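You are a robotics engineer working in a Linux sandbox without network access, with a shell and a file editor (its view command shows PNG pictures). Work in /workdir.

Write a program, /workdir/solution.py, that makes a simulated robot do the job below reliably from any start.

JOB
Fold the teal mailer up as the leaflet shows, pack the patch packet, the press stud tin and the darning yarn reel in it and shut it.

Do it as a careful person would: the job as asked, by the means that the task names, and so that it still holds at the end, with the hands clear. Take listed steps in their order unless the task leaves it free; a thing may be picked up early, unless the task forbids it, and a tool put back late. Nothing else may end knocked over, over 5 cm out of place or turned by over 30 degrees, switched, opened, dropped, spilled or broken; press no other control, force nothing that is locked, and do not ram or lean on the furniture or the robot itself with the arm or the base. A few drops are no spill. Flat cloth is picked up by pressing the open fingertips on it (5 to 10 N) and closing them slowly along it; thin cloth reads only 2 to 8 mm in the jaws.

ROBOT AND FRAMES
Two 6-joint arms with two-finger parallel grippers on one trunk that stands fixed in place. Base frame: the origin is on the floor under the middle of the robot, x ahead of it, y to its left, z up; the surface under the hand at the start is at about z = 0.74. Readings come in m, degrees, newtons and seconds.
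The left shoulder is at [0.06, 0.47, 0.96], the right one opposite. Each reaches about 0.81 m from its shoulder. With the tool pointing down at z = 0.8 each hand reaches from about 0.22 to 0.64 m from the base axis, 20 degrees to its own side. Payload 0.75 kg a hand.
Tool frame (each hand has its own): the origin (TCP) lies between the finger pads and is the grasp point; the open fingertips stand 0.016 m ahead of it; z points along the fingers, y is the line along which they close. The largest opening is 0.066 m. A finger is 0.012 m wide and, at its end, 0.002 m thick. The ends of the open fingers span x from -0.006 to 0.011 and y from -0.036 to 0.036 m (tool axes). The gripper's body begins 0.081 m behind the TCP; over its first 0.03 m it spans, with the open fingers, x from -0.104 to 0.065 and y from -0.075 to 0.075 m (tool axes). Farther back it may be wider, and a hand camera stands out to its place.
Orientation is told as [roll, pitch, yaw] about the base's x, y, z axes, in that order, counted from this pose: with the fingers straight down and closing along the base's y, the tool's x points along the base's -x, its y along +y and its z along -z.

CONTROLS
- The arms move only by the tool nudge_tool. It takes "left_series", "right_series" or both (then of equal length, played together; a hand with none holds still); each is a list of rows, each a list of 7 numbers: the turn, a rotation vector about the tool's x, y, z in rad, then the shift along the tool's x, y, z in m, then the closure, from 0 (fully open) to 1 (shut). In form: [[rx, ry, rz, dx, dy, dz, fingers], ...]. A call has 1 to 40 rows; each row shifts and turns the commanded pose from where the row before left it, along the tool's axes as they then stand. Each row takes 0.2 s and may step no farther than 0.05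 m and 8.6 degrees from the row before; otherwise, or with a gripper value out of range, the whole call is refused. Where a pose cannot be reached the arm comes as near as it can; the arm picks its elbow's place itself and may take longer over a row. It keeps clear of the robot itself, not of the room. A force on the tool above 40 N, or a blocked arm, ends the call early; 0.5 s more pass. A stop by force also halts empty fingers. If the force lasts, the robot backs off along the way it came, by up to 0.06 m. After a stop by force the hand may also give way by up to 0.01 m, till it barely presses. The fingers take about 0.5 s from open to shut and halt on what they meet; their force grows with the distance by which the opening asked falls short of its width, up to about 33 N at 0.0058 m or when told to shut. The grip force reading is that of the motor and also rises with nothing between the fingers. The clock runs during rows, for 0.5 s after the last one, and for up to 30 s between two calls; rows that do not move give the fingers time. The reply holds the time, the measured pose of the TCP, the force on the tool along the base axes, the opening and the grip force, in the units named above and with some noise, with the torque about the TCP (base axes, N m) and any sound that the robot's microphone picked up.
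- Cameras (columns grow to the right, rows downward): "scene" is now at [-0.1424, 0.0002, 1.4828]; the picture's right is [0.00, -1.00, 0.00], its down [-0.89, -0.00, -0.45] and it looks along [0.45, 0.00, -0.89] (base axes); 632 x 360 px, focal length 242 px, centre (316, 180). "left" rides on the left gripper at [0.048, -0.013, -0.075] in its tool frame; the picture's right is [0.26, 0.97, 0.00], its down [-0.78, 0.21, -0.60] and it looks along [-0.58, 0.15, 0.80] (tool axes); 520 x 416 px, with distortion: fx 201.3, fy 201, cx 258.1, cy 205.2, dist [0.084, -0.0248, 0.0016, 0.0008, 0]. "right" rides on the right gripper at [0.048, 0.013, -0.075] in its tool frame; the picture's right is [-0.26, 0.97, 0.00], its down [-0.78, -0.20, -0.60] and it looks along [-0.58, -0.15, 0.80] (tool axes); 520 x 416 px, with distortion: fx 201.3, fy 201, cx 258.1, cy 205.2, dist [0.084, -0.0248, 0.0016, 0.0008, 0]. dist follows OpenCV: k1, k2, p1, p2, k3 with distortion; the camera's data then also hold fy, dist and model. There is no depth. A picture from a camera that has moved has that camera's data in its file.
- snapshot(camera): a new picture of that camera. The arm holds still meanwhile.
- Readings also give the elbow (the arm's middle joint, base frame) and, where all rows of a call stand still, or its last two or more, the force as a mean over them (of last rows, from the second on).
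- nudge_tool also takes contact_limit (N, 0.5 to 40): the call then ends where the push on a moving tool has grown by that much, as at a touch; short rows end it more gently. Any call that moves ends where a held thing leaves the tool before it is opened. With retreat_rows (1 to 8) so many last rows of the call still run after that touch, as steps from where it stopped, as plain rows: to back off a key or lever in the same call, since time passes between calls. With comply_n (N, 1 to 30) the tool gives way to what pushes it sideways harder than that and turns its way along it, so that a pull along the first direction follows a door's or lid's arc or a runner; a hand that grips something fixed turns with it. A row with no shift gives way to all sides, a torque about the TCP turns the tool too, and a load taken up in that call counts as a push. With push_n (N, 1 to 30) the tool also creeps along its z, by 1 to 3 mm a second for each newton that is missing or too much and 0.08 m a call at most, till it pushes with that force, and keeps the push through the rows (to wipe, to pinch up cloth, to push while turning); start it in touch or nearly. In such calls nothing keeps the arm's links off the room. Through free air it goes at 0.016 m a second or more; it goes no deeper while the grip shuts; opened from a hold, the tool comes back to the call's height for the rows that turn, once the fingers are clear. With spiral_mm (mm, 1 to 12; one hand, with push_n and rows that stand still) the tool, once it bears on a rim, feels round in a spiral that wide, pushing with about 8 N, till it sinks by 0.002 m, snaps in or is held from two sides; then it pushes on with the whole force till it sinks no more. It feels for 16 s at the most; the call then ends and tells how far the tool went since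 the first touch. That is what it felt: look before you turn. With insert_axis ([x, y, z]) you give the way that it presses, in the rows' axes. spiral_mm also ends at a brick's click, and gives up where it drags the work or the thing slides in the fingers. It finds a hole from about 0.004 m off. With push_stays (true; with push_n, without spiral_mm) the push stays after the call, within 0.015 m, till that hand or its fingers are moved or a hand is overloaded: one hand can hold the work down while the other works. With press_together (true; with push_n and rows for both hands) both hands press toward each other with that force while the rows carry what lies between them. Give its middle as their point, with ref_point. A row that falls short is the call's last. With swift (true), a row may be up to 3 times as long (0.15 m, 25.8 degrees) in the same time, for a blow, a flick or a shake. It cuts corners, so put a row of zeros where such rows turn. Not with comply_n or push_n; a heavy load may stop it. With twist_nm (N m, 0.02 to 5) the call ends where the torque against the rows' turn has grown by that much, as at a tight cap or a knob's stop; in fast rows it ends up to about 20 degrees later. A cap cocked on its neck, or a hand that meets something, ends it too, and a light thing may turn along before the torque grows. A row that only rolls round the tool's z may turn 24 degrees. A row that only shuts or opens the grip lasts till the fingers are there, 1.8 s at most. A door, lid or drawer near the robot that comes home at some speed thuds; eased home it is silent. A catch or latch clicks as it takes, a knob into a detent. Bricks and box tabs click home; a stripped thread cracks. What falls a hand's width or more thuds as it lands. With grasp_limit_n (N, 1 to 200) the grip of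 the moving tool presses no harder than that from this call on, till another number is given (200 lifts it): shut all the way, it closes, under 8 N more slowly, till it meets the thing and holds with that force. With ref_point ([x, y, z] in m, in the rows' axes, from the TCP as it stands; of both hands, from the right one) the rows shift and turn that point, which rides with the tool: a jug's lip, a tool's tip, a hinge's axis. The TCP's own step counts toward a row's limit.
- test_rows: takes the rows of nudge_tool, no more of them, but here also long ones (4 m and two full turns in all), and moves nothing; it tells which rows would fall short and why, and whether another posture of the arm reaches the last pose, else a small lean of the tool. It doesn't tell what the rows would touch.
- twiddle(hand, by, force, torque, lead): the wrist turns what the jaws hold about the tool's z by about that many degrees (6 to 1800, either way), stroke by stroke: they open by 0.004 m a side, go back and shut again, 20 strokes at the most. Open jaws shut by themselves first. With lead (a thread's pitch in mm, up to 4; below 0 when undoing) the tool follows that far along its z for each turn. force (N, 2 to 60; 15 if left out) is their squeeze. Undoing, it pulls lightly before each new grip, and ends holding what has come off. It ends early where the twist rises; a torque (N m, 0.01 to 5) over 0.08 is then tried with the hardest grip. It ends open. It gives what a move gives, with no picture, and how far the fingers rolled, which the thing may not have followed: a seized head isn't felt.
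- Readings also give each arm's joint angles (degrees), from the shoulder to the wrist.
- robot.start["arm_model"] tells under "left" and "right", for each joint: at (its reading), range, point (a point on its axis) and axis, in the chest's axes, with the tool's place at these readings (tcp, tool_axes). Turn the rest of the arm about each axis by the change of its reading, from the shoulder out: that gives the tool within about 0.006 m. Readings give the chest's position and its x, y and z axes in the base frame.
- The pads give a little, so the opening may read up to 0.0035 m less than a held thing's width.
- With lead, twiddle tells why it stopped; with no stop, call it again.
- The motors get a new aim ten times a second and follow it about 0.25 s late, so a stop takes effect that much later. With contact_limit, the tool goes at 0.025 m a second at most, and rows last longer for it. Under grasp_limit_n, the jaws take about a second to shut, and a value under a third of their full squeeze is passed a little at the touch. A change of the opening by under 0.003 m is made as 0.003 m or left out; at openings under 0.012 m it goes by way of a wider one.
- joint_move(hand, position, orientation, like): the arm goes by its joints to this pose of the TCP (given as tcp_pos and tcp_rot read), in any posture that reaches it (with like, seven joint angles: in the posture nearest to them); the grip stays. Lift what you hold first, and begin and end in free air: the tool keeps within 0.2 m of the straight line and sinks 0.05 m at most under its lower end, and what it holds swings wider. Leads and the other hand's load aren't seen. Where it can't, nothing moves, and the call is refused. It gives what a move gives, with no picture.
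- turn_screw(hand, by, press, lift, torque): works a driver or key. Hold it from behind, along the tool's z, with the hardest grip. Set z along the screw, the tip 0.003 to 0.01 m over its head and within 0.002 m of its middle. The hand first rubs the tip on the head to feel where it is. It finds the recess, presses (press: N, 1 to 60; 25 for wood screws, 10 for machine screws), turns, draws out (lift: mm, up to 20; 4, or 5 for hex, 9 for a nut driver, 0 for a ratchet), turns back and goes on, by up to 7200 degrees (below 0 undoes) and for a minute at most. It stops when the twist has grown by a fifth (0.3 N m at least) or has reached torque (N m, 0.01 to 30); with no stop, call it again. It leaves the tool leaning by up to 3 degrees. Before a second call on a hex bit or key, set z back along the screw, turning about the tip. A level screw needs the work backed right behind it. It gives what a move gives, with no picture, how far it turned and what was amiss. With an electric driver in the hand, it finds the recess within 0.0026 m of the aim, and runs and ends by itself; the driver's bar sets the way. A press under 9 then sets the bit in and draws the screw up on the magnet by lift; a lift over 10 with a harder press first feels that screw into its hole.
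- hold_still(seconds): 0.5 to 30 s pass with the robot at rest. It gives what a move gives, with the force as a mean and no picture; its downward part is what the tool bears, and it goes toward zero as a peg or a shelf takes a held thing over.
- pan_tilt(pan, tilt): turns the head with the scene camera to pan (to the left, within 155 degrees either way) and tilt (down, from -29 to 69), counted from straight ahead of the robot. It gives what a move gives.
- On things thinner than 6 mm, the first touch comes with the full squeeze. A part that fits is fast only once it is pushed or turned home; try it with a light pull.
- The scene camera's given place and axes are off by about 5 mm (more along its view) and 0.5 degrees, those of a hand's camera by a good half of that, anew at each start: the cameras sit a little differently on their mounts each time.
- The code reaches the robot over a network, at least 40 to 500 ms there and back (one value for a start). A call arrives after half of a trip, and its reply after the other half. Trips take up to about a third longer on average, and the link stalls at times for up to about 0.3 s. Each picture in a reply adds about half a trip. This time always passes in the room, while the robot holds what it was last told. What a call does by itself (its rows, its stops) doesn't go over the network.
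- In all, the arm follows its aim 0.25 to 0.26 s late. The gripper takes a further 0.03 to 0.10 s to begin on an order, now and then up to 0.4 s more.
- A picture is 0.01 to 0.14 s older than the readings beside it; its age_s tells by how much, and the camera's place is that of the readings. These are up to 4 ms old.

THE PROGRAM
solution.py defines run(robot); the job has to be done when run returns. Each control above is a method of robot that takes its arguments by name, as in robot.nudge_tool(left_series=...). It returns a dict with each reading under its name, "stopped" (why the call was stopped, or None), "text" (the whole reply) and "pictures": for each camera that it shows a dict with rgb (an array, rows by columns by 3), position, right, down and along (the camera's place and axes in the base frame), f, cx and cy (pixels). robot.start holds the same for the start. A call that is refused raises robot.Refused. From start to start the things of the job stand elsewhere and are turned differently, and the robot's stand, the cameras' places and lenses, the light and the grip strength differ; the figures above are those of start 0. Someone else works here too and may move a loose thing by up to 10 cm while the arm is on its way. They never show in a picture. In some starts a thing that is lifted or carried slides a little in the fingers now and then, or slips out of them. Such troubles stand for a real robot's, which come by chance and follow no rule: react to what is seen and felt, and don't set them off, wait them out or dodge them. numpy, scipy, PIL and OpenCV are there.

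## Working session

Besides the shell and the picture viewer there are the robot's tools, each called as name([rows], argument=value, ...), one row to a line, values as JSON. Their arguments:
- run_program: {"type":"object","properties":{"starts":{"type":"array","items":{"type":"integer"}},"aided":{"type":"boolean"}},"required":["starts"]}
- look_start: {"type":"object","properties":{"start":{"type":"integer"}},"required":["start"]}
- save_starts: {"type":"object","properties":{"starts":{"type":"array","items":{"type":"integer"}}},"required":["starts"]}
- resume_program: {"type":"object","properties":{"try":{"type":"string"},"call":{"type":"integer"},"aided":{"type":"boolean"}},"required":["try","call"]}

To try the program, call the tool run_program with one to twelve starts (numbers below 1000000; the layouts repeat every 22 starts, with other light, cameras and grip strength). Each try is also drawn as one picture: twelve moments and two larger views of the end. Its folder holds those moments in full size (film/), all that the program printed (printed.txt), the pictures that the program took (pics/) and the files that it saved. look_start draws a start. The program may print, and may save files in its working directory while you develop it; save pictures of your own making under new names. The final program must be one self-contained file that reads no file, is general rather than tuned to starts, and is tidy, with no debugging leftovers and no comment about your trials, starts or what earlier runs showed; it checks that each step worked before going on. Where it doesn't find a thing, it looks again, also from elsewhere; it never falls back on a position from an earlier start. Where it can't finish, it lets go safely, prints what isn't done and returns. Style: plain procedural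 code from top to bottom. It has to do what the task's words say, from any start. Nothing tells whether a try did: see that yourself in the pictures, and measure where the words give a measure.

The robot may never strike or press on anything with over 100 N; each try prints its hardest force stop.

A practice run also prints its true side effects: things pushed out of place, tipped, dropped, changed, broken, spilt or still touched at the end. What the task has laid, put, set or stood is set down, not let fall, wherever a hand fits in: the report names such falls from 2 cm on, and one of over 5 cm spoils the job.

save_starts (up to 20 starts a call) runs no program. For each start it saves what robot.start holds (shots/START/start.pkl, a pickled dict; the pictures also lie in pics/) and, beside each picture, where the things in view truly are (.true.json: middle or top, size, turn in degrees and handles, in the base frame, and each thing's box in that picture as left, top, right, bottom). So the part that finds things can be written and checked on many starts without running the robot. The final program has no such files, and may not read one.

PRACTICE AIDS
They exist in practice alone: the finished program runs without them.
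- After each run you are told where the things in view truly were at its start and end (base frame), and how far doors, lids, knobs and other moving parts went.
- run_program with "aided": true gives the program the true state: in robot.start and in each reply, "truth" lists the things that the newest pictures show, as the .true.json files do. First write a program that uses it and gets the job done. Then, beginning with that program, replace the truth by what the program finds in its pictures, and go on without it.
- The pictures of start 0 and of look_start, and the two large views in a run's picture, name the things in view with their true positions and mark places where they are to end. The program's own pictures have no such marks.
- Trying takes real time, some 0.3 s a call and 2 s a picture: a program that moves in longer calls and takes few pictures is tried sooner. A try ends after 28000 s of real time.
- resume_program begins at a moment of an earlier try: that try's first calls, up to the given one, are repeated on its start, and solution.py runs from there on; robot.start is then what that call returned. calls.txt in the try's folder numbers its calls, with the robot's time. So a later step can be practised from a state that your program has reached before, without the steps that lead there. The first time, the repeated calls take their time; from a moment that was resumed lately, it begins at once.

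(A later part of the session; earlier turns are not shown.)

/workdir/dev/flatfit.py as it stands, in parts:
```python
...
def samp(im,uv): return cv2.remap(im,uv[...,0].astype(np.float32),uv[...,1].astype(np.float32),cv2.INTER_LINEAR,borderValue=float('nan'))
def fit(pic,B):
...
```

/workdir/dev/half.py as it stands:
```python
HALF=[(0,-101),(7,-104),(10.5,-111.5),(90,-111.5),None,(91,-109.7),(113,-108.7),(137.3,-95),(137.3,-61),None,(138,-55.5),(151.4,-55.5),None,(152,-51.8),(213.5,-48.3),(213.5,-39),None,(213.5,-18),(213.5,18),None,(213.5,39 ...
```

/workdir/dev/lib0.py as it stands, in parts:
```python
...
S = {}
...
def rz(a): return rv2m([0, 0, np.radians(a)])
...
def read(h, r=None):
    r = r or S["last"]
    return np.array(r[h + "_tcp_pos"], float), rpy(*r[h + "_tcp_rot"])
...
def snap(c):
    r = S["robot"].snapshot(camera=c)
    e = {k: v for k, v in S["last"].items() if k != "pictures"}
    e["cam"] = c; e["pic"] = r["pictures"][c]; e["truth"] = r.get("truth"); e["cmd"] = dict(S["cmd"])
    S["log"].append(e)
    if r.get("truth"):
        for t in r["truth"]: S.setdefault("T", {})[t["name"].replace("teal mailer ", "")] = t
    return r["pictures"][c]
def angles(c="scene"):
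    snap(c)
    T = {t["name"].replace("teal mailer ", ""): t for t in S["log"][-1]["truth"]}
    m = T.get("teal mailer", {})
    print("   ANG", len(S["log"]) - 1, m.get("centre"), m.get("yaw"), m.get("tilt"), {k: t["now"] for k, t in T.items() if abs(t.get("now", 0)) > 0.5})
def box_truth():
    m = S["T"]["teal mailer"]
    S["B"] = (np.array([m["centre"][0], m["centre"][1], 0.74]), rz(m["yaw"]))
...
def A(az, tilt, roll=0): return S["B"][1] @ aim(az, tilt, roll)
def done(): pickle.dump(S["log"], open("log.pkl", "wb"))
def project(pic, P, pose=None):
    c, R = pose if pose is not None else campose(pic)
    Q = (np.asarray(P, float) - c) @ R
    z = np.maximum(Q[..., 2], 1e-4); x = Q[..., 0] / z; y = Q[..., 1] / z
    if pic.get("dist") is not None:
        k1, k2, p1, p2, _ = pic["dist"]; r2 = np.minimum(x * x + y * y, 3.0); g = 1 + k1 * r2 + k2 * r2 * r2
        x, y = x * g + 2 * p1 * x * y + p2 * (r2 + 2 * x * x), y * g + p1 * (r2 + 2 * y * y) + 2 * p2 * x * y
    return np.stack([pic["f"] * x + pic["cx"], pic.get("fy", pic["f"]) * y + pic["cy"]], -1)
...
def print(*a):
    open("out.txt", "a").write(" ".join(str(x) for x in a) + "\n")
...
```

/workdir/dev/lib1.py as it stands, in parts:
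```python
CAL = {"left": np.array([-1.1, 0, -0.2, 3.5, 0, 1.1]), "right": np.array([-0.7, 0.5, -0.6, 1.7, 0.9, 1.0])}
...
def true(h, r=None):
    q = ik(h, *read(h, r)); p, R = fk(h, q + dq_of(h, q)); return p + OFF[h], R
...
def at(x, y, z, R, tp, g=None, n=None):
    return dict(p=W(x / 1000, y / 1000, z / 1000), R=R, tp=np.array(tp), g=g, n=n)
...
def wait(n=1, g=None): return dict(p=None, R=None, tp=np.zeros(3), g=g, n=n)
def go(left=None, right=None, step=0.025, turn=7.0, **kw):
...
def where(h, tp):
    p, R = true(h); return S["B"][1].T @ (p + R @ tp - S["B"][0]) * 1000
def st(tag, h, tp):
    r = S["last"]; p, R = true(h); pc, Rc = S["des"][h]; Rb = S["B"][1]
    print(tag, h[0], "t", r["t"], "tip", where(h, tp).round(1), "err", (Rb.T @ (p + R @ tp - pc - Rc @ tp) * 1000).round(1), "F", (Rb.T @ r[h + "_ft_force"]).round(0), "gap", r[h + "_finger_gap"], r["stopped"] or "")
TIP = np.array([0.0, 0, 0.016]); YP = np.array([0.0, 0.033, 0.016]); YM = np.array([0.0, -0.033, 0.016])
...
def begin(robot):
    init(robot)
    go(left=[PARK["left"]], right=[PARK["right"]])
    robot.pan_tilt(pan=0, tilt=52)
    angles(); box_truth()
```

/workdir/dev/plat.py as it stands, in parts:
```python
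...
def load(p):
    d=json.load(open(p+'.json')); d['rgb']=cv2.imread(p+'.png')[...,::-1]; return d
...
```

```bash
cd /workdir; cat $(ls -d runs/* | tail -1)/out.txt
```

```text
   ANG 0 [0.371, -0.022, 0.741] -92.0 0 {}
press r t 8.7 tip [13.7  3.3  5.6] err [-6.3  3.3  8.6] F [ 9. -7. 15.] gap 0.0 
   ANG 1 [0.374, -0.017, 0.741] -92.0 0 {}
down l t 13.4 tip [-143.   -76.9    1.5] err [1.3 1.1 1.5] F [-9. -7.  5.] gap 0.066 
in l t 14.9 tip [-132.   -76.8    2.1] err [1.3 1.2 2.1] F [-12.  -7.   4.] gap 0.066 
   ANG 2 [0.375, -0.017, 0.741] -92.0 0 {}
up l t 16.2 tip [-129.   -76.6   17. ] err [0.3 1.4 1. ] F [-3. -1. -7.] gap 0.066 
   ANG 3 [0.375, -0.016, 0.741] -92.0 0 {}
   ANG 4 [0.375, -0.016, 0.741] -92.0 0 {}
up2 l t 19.1 tip [-125.5  -75.9   25.2] err [-0.2  2.1  1.2] F [ -2.  -1. -10.] gap 0.066 
   ANG 5 [0.375, -0.016, 0.741] -92.0 0 {}
   ANG 6 [0.375, -0.016, 0.741] -92.0 0 {}
   ANG 7 [0.375, -0.016, 0.741] -92.0 0 {}
down l t 24.4 tip [-143.2   78.4   -0.5] err [ 1.1  0.4 -0.5] F [ -9. -12.   5.] gap 0.066 
in l t 25.8 tip [-132.7   77.8    1. ] err [ 0.6 -0.2  1. ] F [-11. -14.   4.] gap 0.066 
   ANG 8 [0.375, -0.016, 0.741] -92.0 0 {}
up l t 27.1 tip [-129.9   76.    13.4] err [-0.6 -2.  -2.6] F [-2. -1. -9.] gap 0.066 
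   ANG 9 [0.375, -0.016, 0.741] -92.0 0 {}
   ANG 10 [0.375, -0.016, 0.741] -92.0 0 {}
up2 l t 30.0 tip [-125.7   75.1   21.9] err [-0.4 -2.9 -2.1] F [-2. -2. -8.] gap 0.066 
   ANG 11 [0.375, -0.016, 0.741] -92.0 0 {}
   ANG 12 [0.375, -0.016, 0.741] -92.0 0 {}
   ANG 13 [0.375, -0.016, 0.741] -92.0 0 {}
down l t 34.9 tip [-133.5  177.8   -1.3] err [ 2.   0.8 -1.3] F [ -7. -13.   5.] gap 0.066 
in l t 36.3 tip [-124.   177.3   -1.8] err [ 0.5  0.3 -1.8] F [-11. -19.   6.] gap 0.066 
   ANG 14 [0.376, -0.016, 0.741] -92.0 0 {}
up l t 37.6 tip [-119.2  174.2    9. ] err [ 1.3 -2.8 -7. ] F [ 1.  1. -8.] gap 0.066 
   ANG 15 [0.376, -0.016, 0.741] -92.0 0 {}
   ANG 16 [0.376, -0.016, 0.741] -92.0 0 {}
up2 l t 40.5 tip [-116.6  173.9   16. ] err [-0.1 -3.1 -8. ] F [-2. -3. -7.] gap 0.066 
   ANG 17 [0.376, -0.016, 0.741] -92.0 0 {}
   ANG 18 [0.376, -0.015, 0.741] -92.0 0 {}
   ANG 19 [0.376, -0.015, 0.741] -92.0 0 {}
down l t 46.0 tip [-216.     1.5    0.4] err [4.5 1.5 0.4] F [-4. -4.  4.] gap 0.066 
in l t 47.5 tip [-210.8    0.4    0. ] err [-1.3  0.4  0. ] F [-13. -11.   4.] gap 0.066 
   ANG 20 [0.376, -0.015, 0.741] -92.0 0 {}
up l t 48.8 tip [-204.     0.6   16.1] err [1.5 0.6 0.1] F [-2. -2. -9.] gap 0.066 
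   ANG 21 [0.376, -0.015, 0.741] -92.0 0 {'left wall top': 0.6, 'left outer wall': 0.8}
   ANG 22 [0.376, -0.015, 0.741] -92.0 0 {'left wall top': 0.6, 'left outer wall': 0.8}
up2 l t 51.8 tip [-200.5    1.5   23. ] err [ 1.   1.5 -1. ] F [-2. -1. -9.] gap 0.066 
   ANG 23 [0.376, -0.015, 0.741] -92.0 0 {'left wall top': 0.6, 'left outer wall': 0.8}
   ANG 24 [0.376, -0.015, 0.741] -92.0 0 {'left wall top': 0.6, 'left outer wall': 0.8}
   ANG 25 [0.376, -0.015, 0.741] -92.0 0 {'left wall top': 0.6, 'left outer wall': 0.8}
```

```bash
cd /workdir; cat > dev/e4.py <<'E'
def run(robot):
    begin(robot)
    Rr=A(150,25,0)
    go(right=[at(20,0,50,Rr,TIP,1.0),at(20,0,10,Rr,TIP),at(20,0,-3,Rr,TIP,n=3)]); st("press","right",TIP)
    for (ex,y,tilt,push) in [(-137.3,-78,10,5),(-137.3,78,25,5),(-128.5,177,45,5),(-213.5,0,10,5)]:
        angles(); box_truth()
        R=A(0,tilt,-90)
        go(left=[at(ex-12,y,50,R,YP,0.0),at(ex-12,y,12,R,YP),at(ex-10,y,-7,R,YP,n=3),wait()]); st("down","left",YP)
        z0=where("left",YP)[2]
        go(left=[at(ex+push,y,z0-3,R,YP,n=3),wait()]); st("in","left",YP); angles("left")
        go(left=[at(ex+push+1,y,z0+6,R,YP,n=1),at(ex+push+3,y,z0+12,R,YP,n=1)]); st("up","left",YP); angles("left")
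        go(left=[wait(5)]); angles("left")
        go(left=[at(ex+push+7,y,z0+22,R,YP,n=1)]); st("up2","left",YP); angles("left")
        go(left=[at(ex-15,y,24,R,YP,n=2),at(ex-15,y,50,R,YP,n=2)]); angles("left")
    angles()
    done()
E
cat dev/lib0.py dev/lib1.py dev/e4.py > solution.py
```

```text
(no output)
```

run_program(starts=[6], aided=true)

```text
start 6: the program ran to its end; ended at 54 s after 53 calls; force stops 0; side effects: mk box is still touched; picture: runs/007_start6/film.png
truly, at the start (base frame, m): teal mailer middle [0.371, -0.022, 0.741], turned -92.0 degrees; patch packet middle [0.523, 0.274, 0.749], turned 18.0 degrees; teal mailer inside top [0.375, -0.022, 0.743], turned -92.0 degrees; press stud tin middle [0.378, -0.311, 0.75], turned -125.0 degrees; darning yarn reel middle [0.505, -0.221, 0.755], turned -123.0 degrees; teal mailer right front ear middle [0.286, -0.133, 0.741], turned to -0.0 degrees (shut 90.0, open 0.0); teal mailer right outer wall middle [0.367, -0.144, 0.741], turned to -0.0 degrees (shut 90.0, open 0.0); teal mailer right wall top middle [0.367, -0.176, 0.741], turned to 0.0 degrees (shut 90.0, open 0.0); teal mailer right inner wall middle [0.366, -0.208, 0.741], turned to 0.0 degrees (shut 90.0, open 0.0); teal mailer left outer wall middle [0.375, 0.101, 0.741], turned to -0.0 degrees (shut 90.0, open 0.0); teal mailer left front ear middle [0.293, 0.094, 0.741], turned to -0.0 degrees (shut 90.0, open 0.0); teal mailer left wall top middle [0.376, 0.133, 0.741], turned to 0.0 degrees (shut 90.0, open 0.0); teal mailer right back ear middle [0.449, -0.138, 0.741], turned to 0.0 degrees (shut 90.0, open 0.0); teal mailer front wall middle [0.288, -0.019, 0.741], turned to 0.0 degrees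 (shut 90.0, open 0.0); teal mailer left inner wall middle [0.377, 0.165, 0.741], turned to 0.0 degrees (shut 90.0, open 0.0); teal mailer left back ear middle [0.456, 0.09, 0.741], turned to 0.0 degrees (shut 90.0, open 0.0)
truly, at the end (base frame, m): teal mailer middle [0.377, -0.017, 0.741], turned -92.0 degrees; patch packet middle [0.523, 0.274, 0.749], turned 18.0 degrees; teal mailer inside top [0.381, -0.017, 0.743], turned -92.0 degrees; press stud tin middle [0.378, -0.311, 0.75], turned -125.0 degrees; teal mailer left inner wall middle [0.385, 0.17, 0.742], turned to 0.5 degrees (shut 90.0, open 0.0); teal mailer front wall middle [0.294, -0.013, 0.742], turned to 0.0 degrees (shut 90.0, open 0.0); teal mailer left wall top middle [0.384, 0.138, 0.742], turned to 0.3 degrees (shut 90.0, open 0.0); teal mailer back wall middle [0.46, -0.02, 0.742], turned to 0.0 degrees (shut 90.0, open 0.0); teal mailer right outer wall middle [0.372, -0.139, 0.742], turned to 0.0 degrees (shut 90.0, open 0.0); teal mailer left outer wall middle [0.382, 0.106, 0.741], turned to -0.0 degrees (shut 90.0, open 0.0); teal mailer right front ear middle [0.291, -0.127, 0.742], turned to 0.0 degrees (shut 90.0, open 0.0); teal mailer right back ear middle [0.454, -0.134, 0.742], turned to 0.0 degrees (shut 90.0, open 0.0); teal mailer right wall top middle [0.371, -0.171, 0.742], turned to -0.0 degrees (shut 90.0, open 0.0); teal mailer left front ear middle [0.3, 0.1, 0.744], turned to 7.2 degrees (shut 90.0, open 0.0); teal mailer left back ear middle [0.463, 0.093, 0.742], turned to 0.1 degrees (shut 90.0, open 0.0); teal mailer right inner wall middle [0.369, -0.203, 0.742], turned to -0.0 degrees (shut 90.0, open 0.0)
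truly, parts that move: teal mailer right front ear turns from 90 (shut) to 0 (open) degrees: -0 at the start, -0 to -0 on the way, 0 at the end; teal mailer right outer wall turns from 90 (shut) to 0 (open) degrees: -0 at the start, -0 to -0 on the way, 0 at the end; teal mailer right wall top turns from 90 (shut) to 0 (open) degrees: 0 at the start, 0 to 0 on the way, -0 at the end; teal mailer right inner wall turns from 90 (shut) to 0 (open) degrees: 0 at the start, 0 to 0 on the way, -0 at the end; teal mailer left outer wall turns from 90 (shut) to 0 (open) degrees: -0 at the start, -0 to 3.1 on the way, -0 at the end; teal mailer left front ear turns from 90 (shut) to 0 (open) degrees: -0 at the start, -0 to 26.3 on the way, 7.2 at the end; teal mailer left wall top turns from 90 (shut) to 0 (open) degrees: 0 at the start, 0 to 6.4 on the way, 0.3 at the end; teal mailer right back ear turns from 90 (shut) to 0 (open) degrees: 0 at the start, 0 to 0 on the way, 0 at the end
```

```bash
cd /workdir; cat $(ls -d runs/* | tail -1)/out.txt
```

```text
   ANG 0 [0.371, -0.022, 0.741] -92.0 0 {}
press r t 8.7 tip [13.7  3.3  5.6] err [-6.3  3.3  8.6] F [ 9. -7. 15.] gap 0.0 
   ANG 1 [0.374, -0.017, 0.741] -92.0 0 {}
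down l t 13.3 tip [-146.8  -77.2   -1.1] err [0.5 0.8 5.9] F [-19. -13.  18.] gap 0.066 
in l t 14.8 tip [-136.9  -75.4   -1.4] err [-4.6  2.6  2.8] F [-20.  -9.   8.] gap 0.066 
   ANG 2 [0.375, -0.017, 0.741] -92.0 0 {}
up l t 16.0 tip [-135.5  -75.8    8. ] err [-6.2  2.2 -2.8] F [-8. -1. -9.] gap 0.066 
   ANG 3 [0.375, -0.017, 0.741] -91.0 0 {'left front ear': 11.1}
   ANG 4 [0.375, -0.017, 0.741] -91.0 0 {'left front ear': 12.1}
up2 l t 18.9 tip [-131.   -76.1   20.1] err [-5.7  1.9 -0.7] F [-8. -2. -7.] gap 0.066 
   ANG 5 [0.375, -0.017, 0.741] -91.0 0 {'left front ear': 26.3}
   ANG 6 [0.375, -0.017, 0.741] -91.0 0 {'left front ear': 7.1}
   ANG 7 [0.376, -0.017, 0.741] -91.0 0 {'left front ear': 7.1}
down l t 24.3 tip [-145.7   80.1   -2.5] err [1.6 2.1 4.5] F [-12. -11.  13.] gap 0.066 
in l t 25.7 tip [-137.1   81.6   -2.8] err [-4.8  3.6  2.7] F [-16. -15.   8.] gap 0.066 
   ANG 8 [0.376, -0.017, 0.741] -91.0 0 {}
up l t 26.9 tip [-136.2   80.     5.3] err [-6.9  2.  -4.1] F [-6. -0. -8.] gap 0.066 
   ANG 9 [0.376, -0.017, 0.741] -91.0 0 {'left back ear': 9.5}
   ANG 10 [0.376, -0.017, 0.741] -91.0 0 {'left back ear': 10.7}
up2 l t 29.9 tip [-126.4   75.8   17.5] err [-1.1 -2.2 -1.9] F [-1. -2. -8.] gap 0.066 
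   ANG 11 [0.376, -0.017, 0.741] -91.0 0 {}
   ANG 12 [0.376, -0.017, 0.741] -91.0 0 {}
   ANG 13 [0.376, -0.017, 0.741] -91.0 0 {}
down l t 34.6 tip [-135.3  177.3   -4.5] err [3.2 0.3 2.5] F [-11. -19.  10.] gap 0.0658 
in l t 36.0 tip [-126.2  182.7   -4.9] err [-2.7  5.7  2.7] F [-13. -18.   9.] gap 0.066 
   ANG 14 [0.376, -0.016, 0.741] -92.0 0 {}
up l t 37.3 tip [-118.9  175.6    2.8] err [ 1.6 -1.4 -4.7] F [ 9. 17. -9.] gap 0.066 
   ANG 15 [0.377, -0.017, 0.741] -92.0 0 {}
   ANG 16 [0.377, -0.016, 0.741] -92.0 0 {}
up2 l t 40.4 tip [-116.3  175.3   11.8] err [ 0.2 -1.7 -5.6] F [ 3.  6. -9.] gap 0.066 
   ANG 17 [0.377, -0.016, 0.741] -92.0 0 {}
   ANG 18 [0.377, -0.016, 0.741] -92.0 0 {}
   ANG 19 [0.377, -0.016, 0.741] -92.0 0 {}
down l t 45.9 tip [-221.3    0.7   -1. ] err [2.2 0.7 6. ] F [-16. -16.  19.] gap 0.066 
in l t 47.3 tip [-212.4    2.3   -1.1] err [-3.9  2.3  2.9] F [-15. -11.   9.] gap 0.066 
   ANG 20 [0.377, -0.016, 0.741] -92.0 0 {'left front ear': 7.2}
up l t 48.6 tip [-210.4    1.9    8.3] err [-4.9  1.9 -2.7] F [-5.  1. -9.] gap 0.066 
   ANG 21 [0.377, -0.016, 0.741] -92.0 0 {'left inner wall': 2.0, 'left wall top': 2.3, 'left outer wall': 2.6, 'left front ear': 7.2}
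   ANG 22 [0.377, -0.016, 0.741] -92.0 0 {'left inner wall': 2.5, 'left wall top': 2.7, 'left outer wall': 2.6, 'left front ear': 7.2}
up2 l t 51.7 tip [-208.6    2.3   18. ] err [-7.1  2.3 -3. ] F [-10.  -3.  -8.] gap 0.066 
   ANG 23 [0.377, -0.016, 0.741] -92.0 0 {'left inner wall': 6.2, 'left wall top': 6.4, 'left outer wall': 3.1, 'left front ear': 7.2}
   ANG 24 [0.377, -0.017, 0.741] -92.0 0 {'left front ear': 7.2}
   ANG 25 [0.377, -0.017, 0.741] -92.0 0 {'left front ear': 7.2}
```

```bash
cd /workdir
cat > dev/e5.py <<'E'
def run(robot):
    begin(robot)
    Rr=A(150,25,0)
    go(right=[at(30,0,50,Rr,TIP,1.0),at(30,0,10,Rr,TIP),at(30,0,-3,Rr,TIP,n=3)]); st("press","right",TIP)
    angles(); box_truth()
    ex,y,push=-137.3,-78,5
    R=A(0,5,-90)
    go(left=[at(ex-12,y,50,R,YP,0.0),at(ex-12,y,12,R,YP),at(ex-10,y,-6,R,YP,n=3),wait()]); st("down","left",YP)
    z0=where("left",YP)[2]
    go(left=[at(ex+push,y,z0-3,R,YP,n=3),wait()]); st("in","left",YP)
    def arc(th,r,off=0):
        a=np.radians(th); return (-90-r*np.cos(a)-off*np.sin(a),y,z0+1.4+r*np.sin(a)-off*np.cos(a))
    go(left=[at(*arc(t,47.3-push),A(0,5,-90),YP,n=1) for t in (10,20,30,40)]); st("up","left",YP); angles("left")
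    go(left=[at(ex-15,y,30,R,YP,n=2)]); angles("left")
    R=A(0,45,-90)
    go(left=[at(ex-10,y,6,R,YP)]); angles("left")
    last=20
    for th in (60,90,110,130,150,175):
        go(left=[at(*arc(t,36 if t>45 else 44,2),R,YP,n=1) for t in np.linspace(last,th,8)]); st("fold %d"%th,"left",YP); angles("left")
        last=max(20,th-70)
        go(left=[at(*arc(t,36 if t>45 else 44,2),R,YP,n=1) for t in np.linspace(th,last,6)]); angles("left")
        if th in (110,150): robot.hold_still(seconds=20); angles("left")
    angles()
    done()
E
cat dev/lib0.py dev/lib1.py dev/e5.py > solution.py
```

```text
(no output)
```

run_program(starts=[6], aided=true)

```text
start 6: the program ran to its end; ended at 89 s after 42 calls; force stops 0; side effects: mk box is still touched; picture: runs/008_start6/film.png
truly, at the start (base frame, m): teal mailer middle [0.371, -0.022, 0.741], turned -92.0 degrees; patch packet middle [0.523, 0.274, 0.749], turned 18.0 degrees; teal mailer inside top [0.375, -0.022, 0.743], turned -92.0 degrees; press stud tin middle [0.378, -0.311, 0.75], turned -125.0 degrees; darning yarn reel middle [0.505, -0.221, 0.755], turned -123.0 degrees; teal mailer right front ear middle [0.286, -0.133, 0.741], turned to -0.0 degrees (shut 90.0, open 0.0); teal mailer right outer wall middle [0.367, -0.144, 0.741], turned to -0.0 degrees (shut 90.0, open 0.0); teal mailer right wall top middle [0.367, -0.176, 0.741], turned to 0.0 degrees (shut 90.0, open 0.0); teal mailer right inner wall middle [0.366, -0.208, 0.741], turned to 0.0 degrees (shut 90.0, open 0.0); teal mailer left outer wall middle [0.375, 0.101, 0.741], turned to -0.0 degrees (shut 90.0, open 0.0); teal mailer left front ear middle [0.293, 0.094, 0.741], turned to -0.0 degrees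 (shut 90.0, open 0.0); teal mailer left wall top middle [0.376, 0.133, 0.741], turned to 0.0 degrees (shut 90.0, open 0.0); teal mailer right back ear middle [0.449, -0.138, 0.741], turned to 0.0 degrees (shut 90.0, open 0.0); teal mailer front wall middle [0.288, -0.019, 0.741], turned to 0.0 degrees (shut 90.0, open 0.0); teal mailer left inner wall middle [0.377, 0.165, 0.741], turned to 0.0 degrees (shut 90.0, open 0.0); teal mailer left back ear middle [0.456, 0.09, 0.741], turned to 0.0 degrees (shut 90.0, open 0.0)
truly, at the end (base frame, m): teal mailer middle [0.376, -0.016, 0.741], turned -91.0 degrees; patch packet middle [0.523, 0.274, 0.749], turned 18.0 degrees; teal mailer inside top [0.38, -0.016, 0.743], turned -91.0 degrees; press stud tin middle [0.378, -0.311, 0.75], turned -125.0 degrees; teal mailer left front ear middle [0.297, 0.099, 0.743], turned to 4.2 degrees (shut 90.0, open 0.0); teal mailer right outer wall middle [0.374, -0.139, 0.742], turned to 0.0 degrees (shut 90.0, open 0.0); teal mailer front wall middle [0.293, -0.014, 0.742], turned to 0.0 degrees (shut 90.0, open 0.0); teal mailer back wall middle [0.459, -0.018, 0.741], turned to -0.0 degrees (shut 90.0, open 0.0); teal mailer right front ear middle [0.292, -0.128, 0.742], turned to 0.0 degrees (shut 90.0, open 0.0); teal mailer right back ear middle [0.455, -0.132, 0.742], turned to 0.0 degrees (shut 90.0, open 0.0); teal mailer left outer wall middle [0.379, 0.106, 0.742], turned to 0.0 degrees (shut 90.0, open 0.0); teal mailer right wall top middle [0.373, -0.171, 0.742], turned to -0.0 degrees (shut 90.0, open 0.0); teal mailer left wall top middle [0.379, 0.139, 0.742], turned to -0.0 degrees (shut 90.0, open 0.0); teal mailer right inner wall middle [0.372, -0.203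, 0.742], turned to -0.0 degrees (shut 90.0, open 0.0); teal mailer left inner wall middle [0.38, 0.17, 0.742], turned to -0.0 degrees (shut 90.0, open 0.0); teal mailer lid middle [0.541, -0.02, 0.741], turned to -0.0 degrees (shut 90.0, open 0.0)
truly, parts that move: teal mailer right front ear turns from 90 (shut) to 0 (open) degrees: -0 at the start, -0 to -0 on the way, 0 at the end; teal mailer right outer wall turns from 90 (shut) to 0 (open) degrees: -0 at the start, -0 to -0 on the way, 0 at the end; teal mailer right wall top turns from 90 (shut) to 0 (open) degrees: 0 at the start, 0 to 0 on the way, -0 at the end; teal mailer right inner wall turns from 90 (shut) to 0 (open) degrees: 0 at the start, 0 to 0 on the way, -0 at the end; teal mailer left outer wall turns from 90 (shut) to 0 (open) degrees: -0 at the start, -0 to -0 on the way, 0 at the end; teal mailer left front ear turns from 90 (shut) to 0 (open) degrees: -0 at the start, -0 to 4.2 on the way, 4.2 at the end; teal mailer left wall top turns from 90 (shut) to 0 (open) degrees: 0 at the start, 0 to 0 on the way, -0 at the end; teal mailer right back ear turns from 90 (shut) to 0 (open) degrees: 0 at the start, 0 to 0 on the way, 0 at the end
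```

```bash
cd /workdir; cat $(ls -d runs/* | tail -1)/out.txt
```

```text
   ANG 0 [0.371, -0.022, 0.741] -92.0 0 {}
press r t 8.7 tip [23.7  3.1  5.8] err [-6.3  3.1  8.8] F [10. -7. 13.] gap 0.0 
   ANG 1 [0.374, -0.018, 0.741] -92.0 0 {}
down l t 13.3 tip [-145.9  -77.5   -1.7] err [1.4 0.5 4.3] F [-15. -11.  14.] gap 0.066 
in l t 14.8 tip [-138.2  -75.3   -1.9] err [-5.9  2.7  2.8] F [-24. -11.  12.] gap 0.066 
up l t 16.2 tip [-124.2  -75.9   27.7] err [-1.8  2.1  0.8] F [-2. -0. -8.] gap 0.066 
   ANG 2 [0.375, -0.017, 0.741] -91.0 0 {'left front ear': 4.2}
   ANG 3 [0.375, -0.017, 0.741] -91.0 0 {'left front ear': 4.2}
   ANG 4 [0.375, -0.017, 0.741] -91.0 0 {'left front ear': 4.2}
fold 60 l t 22.0 tip [-107.5  -76.    34.7] err [2.3 2.  4.8] F [-4. -2. -6.] gap 0.066 
   ANG 5 [0.375, -0.017, 0.741] -91.0 0 {'left front ear': 4.2}
   ANG 6 [0.376, -0.017, 0.741] -91.0 0 {'left front ear': 4.2}
fold 90 l t 26.6 tip [-91.1 -77.7  37.7] err [0.9 0.3 2. ] F [-10.  -8.   5.] gap 0.066 
   ANG 7 [0.376, -0.017, 0.741] -91.0 0 {'left front ear': 4.2}
   ANG 8 [0.376, -0.017, 0.741] -91.0 0 {'left front ear': 4.2}
fold 110 l t 31.1 tip [-80.7 -77.7  36.7] err [-1.1  0.3  2.5] F [-10.  -8.   4.] gap 0.066 
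   ANG 9 [0.376, -0.017, 0.741] -91.0 0 {'left front ear': 4.2}
   ANG 10 [0.376, -0.017, 0.741] -91.0 0 {'left front ear': 4.2}
   ANG 11 [0.376, -0.016, 0.741] -91.0 0 {'left front ear': 4.2}
fold 130 l t 56.5 tip [-67.5 -76.3  30. ] err [0.9 1.7 1.5] F [-10.  -6.   6.] gap 0.066 
   ANG 12 [0.376, -0.016, 0.741] -91.0 0 {'left front ear': 4.2}
   ANG 13 [0.376, -0.016, 0.741] -91.0 0 {'left front ear': 4.2}
fold 150 l t 61.0 tip [-59.1 -75.7  22.5] err [0.7 2.3 3.1] F [-10.  -5.   6.] gap 0.066 
   ANG 14 [0.376, -0.016, 0.741] -91.0 0 {'left front ear': 4.2}
   ANG 15 [0.376, -0.016, 0.741] -91.0 0 {'left front ear': 4.2}
   ANG 16 [0.376, -0.016, 0.741] -91.0 0 {'left front ear': 4.2}
fold 175 l t 86.4 tip [-53.  -76.3   6.6] err [1.3 1.7 1.8] F [-9. -5.  6.] gap 0.066 
   ANG 17 [0.376, -0.016, 0.741] -91.0 0 {'left front ear': 4.2}
   ANG 18 [0.376, -0.016, 0.741] -91.0 0 {'left front ear': 4.2}
   ANG 19 [0.376, -0.016, 0.741] -91.0 0 {'left front ear': 4.2}
```

```bash
cd /workdir; cat >> dev/lib1.py <<'E'
def ang(name, c="scene"):
    snap(c)
    T = {t["name"].replace("teal mailer ", ""): t for t in S["log"][-1]["truth"]}
    return T[name]["now"] if name in T else None
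E
cat > dev/e6.py <<'E'
def run(robot):
    begin(robot)
    Rr=A(160,30,0)
    go(right=[at(45,0,50,Rr,TIP,1.0),at(45,0,10,Rr,TIP),at(45,0,-3,Rr,TIP,n=3)]); st("press","right",TIP)
    for name,hinge,out,L,follow,push in [("left front ear",(-90,-78),(-1,0),47.3,1,4),("left back ear",(-90,78),(-1,0),47.3,0,3),("front wall",(-55,-54),(0,-1),57.5,0.5,5)]:
        angles(); box_truth()
        out=np.array(out,float); az=np.degrees(np.arctan2(-out[1],-out[0]))
        tp,ro=(YP,-90)
        if name=="front wall": tp,ro=(YM,90)
        def P(th,r,z0,tilt,n=None,g=None):
            a=np.radians(th); xy=np.array(hinge)+out*r*np.cos(a)
            return at(xy[0],xy[1],z0+r*np.sin(a),A(az,tilt,ro),tp,g,n)
        go(left=[P(0,L+12,60,5,g=0.0)]); go(left=[P(0,L+12,12,5),P(0,L+10,-6,5,3),wait()]); st("down","left",tp)
        z0=where("left",tp)[2]
        go(left=[P(0,L-push,z0-3,5,3),wait()]); st("in","left",tp)
        for th in (8,14,20,26,32,38,44):
            go(left=[P(th,L-push,z0+1,5-follow*th,2)]); st("%s %d -> %s"%(name,th,ang(name,"left")),"left",tp)
        go(left=[P(30,L+25,z0,5,3),P(0,L+25,60,5)]); print("rest",ang(name,"left"))
    angles()
    done()
E
cat dev/lib0.py dev/lib1.py dev/e6.py > solution.py
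```

```text
(no output)
```

run_program(starts=[6], aided=true)

```text
start 6: the program ran to its end; ended at 60 s after 65 calls; force stops 0; side effects: mk box is still touched; picture: runs/009_start6/film.png
truly, at the start (base frame, m): teal mailer middle [0.371, -0.022, 0.741], turned -92.0 degrees; patch packet middle [0.523, 0.274, 0.749], turned 18.0 degrees; teal mailer inside top [0.375, -0.022, 0.743], turned -92.0 degrees; press stud tin middle [0.378, -0.311, 0.75], turned -125.0 degrees; darning yarn reel middle [0.505, -0.221, 0.755], turned -123.0 degrees; teal mailer right front ear middle [0.286, -0.133, 0.741], turned to -0.0 degrees (shut 90.0, open 0.0); teal mailer right outer wall middle [0.367, -0.144, 0.741], turned to -0.0 degrees (shut 90.0, open 0.0); teal mailer right wall top middle [0.367, -0.176, 0.741], turned to 0.0 degrees (shut 90.0, open 0.0); teal mailer right inner wall middle [0.366, -0.208, 0.741], turned to 0.0 degrees (shut 90.0, open 0.0); teal mailer left outer wall middle [0.375, 0.101, 0.741], turned to -0.0 degrees (shut 90.0, open 0.0); teal mailer left front ear middle [0.293, 0.094, 0.741], turned to -0.0 degrees (shut 90.0, open 0.0); teal mailer left wall top middle [0.376, 0.133, 0.741], turned to 0.0 degrees (shut 90.0, open 0.0); teal mailer right back ear middle [0.449, -0.138, 0.741], turned to 0.0 degrees (shut 90.0, open 0.0); teal mailer front wall middle [0.288, -0.019, 0.741], turned to 0.0 degrees (shut 90.0, open 0.0); teal mailer left inner wall middle [0.377, 0.165, 0.741], turned to 0.0 degrees (shut 90.0, open 0.0); teal mailer left back ear middle [0.456, 0.09, 0.741], turned to 0.0 degrees (shut 90.0, open 0.0)
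truly, at the end (base frame, m): teal mailer middle [0.381, -0.021, 0.741], turned -93.0 degrees; patch packet middle [0.523, 0.274, 0.749], turned 18.0 degrees; press stud tin middle [0.378, -0.311, 0.75], turned -125.0 degrees; teal mailer right outer wall middle [0.376, -0.143, 0.742], turned to 0.0 degrees (shut 90.0, open 0.0); teal mailer front wall middle [0.299, -0.017, 0.742], turned to 1.0 degrees (shut 90.0, open 0.0); teal mailer left front ear middle [0.305, 0.096, 0.744], turned to 4.6 degrees (shut 90.0, open 0.0); teal mailer back wall middle [0.465, -0.024, 0.742], turned to 0.0 degrees (shut 90.0, open 0.0); teal mailer right front ear middle [0.295, -0.131, 0.742], turned to 0.0 degrees (shut 90.0, open 0.0); teal mailer right wall top middle [0.375, -0.175, 0.742], turned to -0.0 degrees (shut 90.0, open 0.0); teal mailer right back ear middle [0.458, -0.138, 0.742], turned to 0.0 degrees (shut 90.0, open 0.0); teal mailer right inner wall middle [0.373, -0.207, 0.742], turned to -0.0 degrees (shut 90.0, open 0.0); teal mailer left outer wall middle [0.387, 0.102, 0.742], turned to 0.0 degrees (shut 90.0, open 0.0); teal mailer left wall top middle [0.388, 0.134, 0.742], turned to -0.0 degrees (shut 90.0, open 0.0); teal mailer lid middle [0.546, -0.028, 0.742], turned to -0.0 degrees (shut 90.0, open 0.0); teal mailer right lid wing middle [0.542, -0.131, 0.742], turned to 0.0 degrees (shut 90.0, open 0.0); teal mailer left back ear middle [0.468, 0.089, 0.742], turned to 0.0 degrees (shut 90.0, open 0.0)
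truly, parts that move: teal mailer right front ear turns from 90 (shut) to 0 (open) degrees: -0 at the start, -0 to -0 on the way, 0 at the end; teal mailer right outer wall turns from 90 (shut) to 0 (open) degrees: -0 at the start, -0 to -0 on the way, 0 at the end; teal mailer right wall top turns from 90 (shut) to 0 (open) degrees: 0 at the start, 0 to 0 on the way, -0 at the end; teal mailer right inner wall turns from 90 (shut) to 0 (open) degrees: 0 at the start, 0 to 0 on the way, -0 at the end; teal mailer left outer wall turns from 90 (shut) to 0 (open) degrees: -0 at the start, -0 to -0 on the way, 0 at the end; teal mailer left front ear turns from 90 (shut) to 0 (open) degrees: -0 at the start, -0 to 16.1 on the way, 4.6 at the end; teal mailer left wall top turns from 90 (shut) to 0 (open) degrees: 0 at the start, 0 to 0 on the way, -0 at the end; teal mailer right back ear turns from 90 (shut) to 0 (open) degrees: 0 at the start, 0 to 0 on the way, 0 at the end
```

```bash
cd /workdir; cat $(ls -d runs/* | tail -1)/out.txt
```

```text
   ANG 0 [0.371, -0.022, 0.741] -92.0 0 {}
press r t 8.7 tip [37.3  2.8  6.5] err [-7.7  2.8  9.5] F [ 8. -7. 14.] gap 0.0 
   ANG 1 [0.374, -0.018, 0.741] -92.0 0 {}
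down l t 13.8 tip [-145.3  -76.7   -1.7] err [2.  1.3 4.3] F [-15.  -9.  11.] gap 0.066 
in l t 15.2 tip [-137.7  -74.5   -2. ] err [-4.4  3.5  2.6] F [-18.  -8.   9.] gap 0.066 
left front ear 8 -> 10.2 l t 16.3 tip [-136.8  -74.7    5.7] err [-3.9  3.3  0.4] F [-17.  -8.   2.] gap 0.066 
left front ear 14 -> 16.1 l t 17.5 tip [-135.3  -74.8   10.5] err [-3.3  3.2  0.7] F [-18.  -8.   3.] gap 0.066 
left front ear 20 -> 4.6 l t 18.8 tip [-131.9  -74.9   16.2] err [-1.2  3.1  2.1] F [-17.  -6.   5.] gap 0.0658 
left front ear 26 -> 4.6 l t 20.1 tip [-128.1  -74.9   21.8] err [0.8 3.1 3.5] F [-18.  -9.   7.] gap 0.0655 
left front ear 32 -> 4.6 l t 21.3 tip [-124.8  -74.7   28.1] err [1.9 3.3 5.9] F [-16.  -7.   8.] gap 0.0655 
left front ear 38 -> 4.6 l t 22.6 tip [-120.3  -74.2   34.5] err [3.8 3.8 8.6] F [-18.  -9.  11.] gap 0.065 
left front ear 44 -> 4.6 l t 23.8 tip [-116.3  -74.3   40.2] err [ 4.8  3.7 10.8] F [-16.  -8.  12.] gap 0.0653 
rest 4.6
   ANG 10 [0.374, -0.017, 0.741] -92.0 0 {'left front ear': 4.6}
down l t 30.0 tip [-145.4   78.7   -4.7] err [1.9 0.7 1.3] F [-14. -14.   6.] gap 0.066 
in l t 31.5 tip [-138.2   81.2   -5.2] err [-3.9  3.2  2.6] F [-19. -16.   9.] gap 0.066 
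left back ear 8 -> 1.8 l t 32.5 tip [-138.1   79.1   -2.8] err [-4.2  1.1 -5.2] F [-2. -1. -8.] gap 0.066 
left back ear 14 -> 6.6 l t 33.8 tip [-137.6   79.3    1.3] err [-4.7  1.3 -5.7] F [-4. -1. -8.] gap 0.066 
left back ear 20 -> -0.0 l t 35.1 tip [-132.2   77.9    9.7] err [-0.5 -0.1 -1.7] F [ 8.  8. -7.] gap 0.066 
left back ear 26 -> -0.0 l t 36.3 tip [-130.7   77.7   11.7] err [-0.9 -0.3 -4. ] F [-2. -2. -7.] gap 0.066 
left back ear 32 -> -0.0 l t 37.6 tip [-128.7   77.9   15.9] err [-1.1 -0.1 -3.9] F [-2. -1. -8.] gap 0.066 
left back ear 38 -> -0.0 l t 38.8 tip [-125.3   77.6   19.5] err [-0.4 -0.4 -4.1] F [-2. -1. -7.] gap 0.066 
left back ear 44 -> -0.0 l t 40.1 tip [-120.2   79.8   28.7] err [1.7 1.8 1.6] F [-16. -16.   3.] gap 0.066 
rest -0.0
   ANG 19 [0.375, -0.017, 0.741] -92.0 0 {}
down l t 47.5 tip [ -53.5 -118.8   -3.4] err [1.5 2.7 2.6] F [-12.  -7.   6.] gap 0.066 
in l t 48.9 tip [ -52.2 -110.9   -3.7] err [ 2.8 -4.4  2.7] F [-13. -12.   8.] gap 0.066 
front wall 8 -> 1.0 l t 50.0 tip [ -54.4 -104.1    3.2] err [ 0.6  1.9 -1.8] F [-12.  -8.   2.] gap 0.066 
front wall 14 -> 1.0 l t 51.3 tip [ -54.1 -104.    11.1] err [0.9 1.  0.8] F [-13.  -9.   4.] gap 0.066 
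front wall 20 -> 1.0 l t 52.6 tip [ -53.7 -102.    16.7] err [1.3 1.3 1.1] F [-15. -10.   4.] gap 0.066 
front wall 26 -> 1.0 l t 53.9 tip [-54.2 -99.7  21.7] err [0.8 1.5 1. ] F [-16. -11.   4.] gap 0.066 
front wall 32 -> 1.0 l t 55.2 tip [ -53.9 -100.9   25.7] err [ 1.1 -2.4  0.3] F [-18. -14.   3.] gap 0.066 
front wall 38 -> 1.0 l t 56.5 tip [ -53.4 -101.4   29.5] err [ 1.6 -6.  -0.5] F [-18. -18.   4.] gap 0.066 
front wall 44 -> 1.0 l t 57.7 tip [ -52.9 -101.5   34.8] err [ 2.1 -9.8  0.7] F [-20. -23.   3.] gap 0.066 
rest 1.0
   ANG 28 [0.381, -0.021, 0.741] -93.0 0 {'front wall': 1.0, 'left front ear': 4.6}
```

```bash
cd /workdir
cat > dev/edge.py <<'E'
exec(open('dev/flatfit.py').read().split("if __name__")[0])
import json
for s in range(20):
    d=pickle.load(open(f'shots/{s}/start.pkl','rb'))
    m=[t for t in json.load(open(f'shots/{s}/pics/000_scene.true.json'))['things'] if t['name']=='teal mailer'][0]
    B=(np.array([m['centre'][0],m['centre'][1],0.74]),rz(m['yaw'])); o=[]
    for c in ('scene','left','right'):
        pic=d['pictures'][c]; pose,x,n,res=fit(pic,B)
        if n<120: o.append('-'); continue
        xs=np.arange(0.30,0.17,-0.001); ys=np.arange(0.3,-0.3,-0.005)
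        Y,X=np.meshgrid(ys,xs); uv=project(pic,np.stack([X,Y,X*0+0.74],-1),pose)
        f=pic['rgb'].astype(np.float32); w=samp((f[...,0]-f[...,2])/(f[...,0]+f[...,2]+20),uv)
        g=w[:-4]-w[4:]; ok=np.isfinite(g)&(w[:-4]>0.15)&(w[4:]>-0.1); g=np.where(ok,g,0); k=g.argmax(0); good=g.max(0)>0.09
        if good.sum()<8: o.append('-'); continue
        xe=xs[k+2][good]; o.append('%s %.4f(%d)'%(c[0],np.median(xe),good.sum()))
    print(s,o)
E
python3 dev/edge.py 2>&1 | grep -v Warn
```

```text
0 ['s 0.2220(117)', 'l 0.2230(29)', '-']
1 ['s 0.2210(120)', 'l 0.2230(88)', '-']
2 ['s 0.2190(91)', 'l 0.2230(40)', '-']
3 ['s 0.2200(82)', 'l 0.2210(23)', 'r 0.2225(26)']
4 ['s 0.2190(88)', 'l 0.2250(34)', '-']
5 ['s 0.2200(93)', '-', 'r 0.2250(31)']
6 ['s 0.2190(120)', 'l 0.2260(47)', 'r 0.2220(36)']
7 ['s 0.2210(86)', 'l 0.2220(52)', 'r 0.2240(29)']
8 ['s 0.2200(115)', 'l 0.2240(23)', '-']
9 ['s 0.2200(120)', 'l 0.2230(106)', '-']
10 ['s 0.2190(107)', 'l 0.2220(25)', '-']
11 ['s 0.2200(120)', 'l 0.2220(32)', 'r 0.2220(19)']
12 ['s 0.2200(93)', '-', '-']
13 ['s 0.2200(120)', 'l 0.2230(68)', '-']
14 ['s 0.2170(46)', 'l 0.2210(42)', '-']
15 ['s 0.2200(120)', 'l 0.2240(84)', '-']
16 ['s 0.2190(90)', 'l 0.2220(29)', 'r 0.2240(39)']
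17 ['s 0.2210(120)', 'l 0.2240(88)', '-']
18 ['s 0.2200(77)', 'l 0.2280(33)', '-']
19 ['s 0.2200(77)', 'l 0.2220(34)', 'r 0.2210(38)']
```

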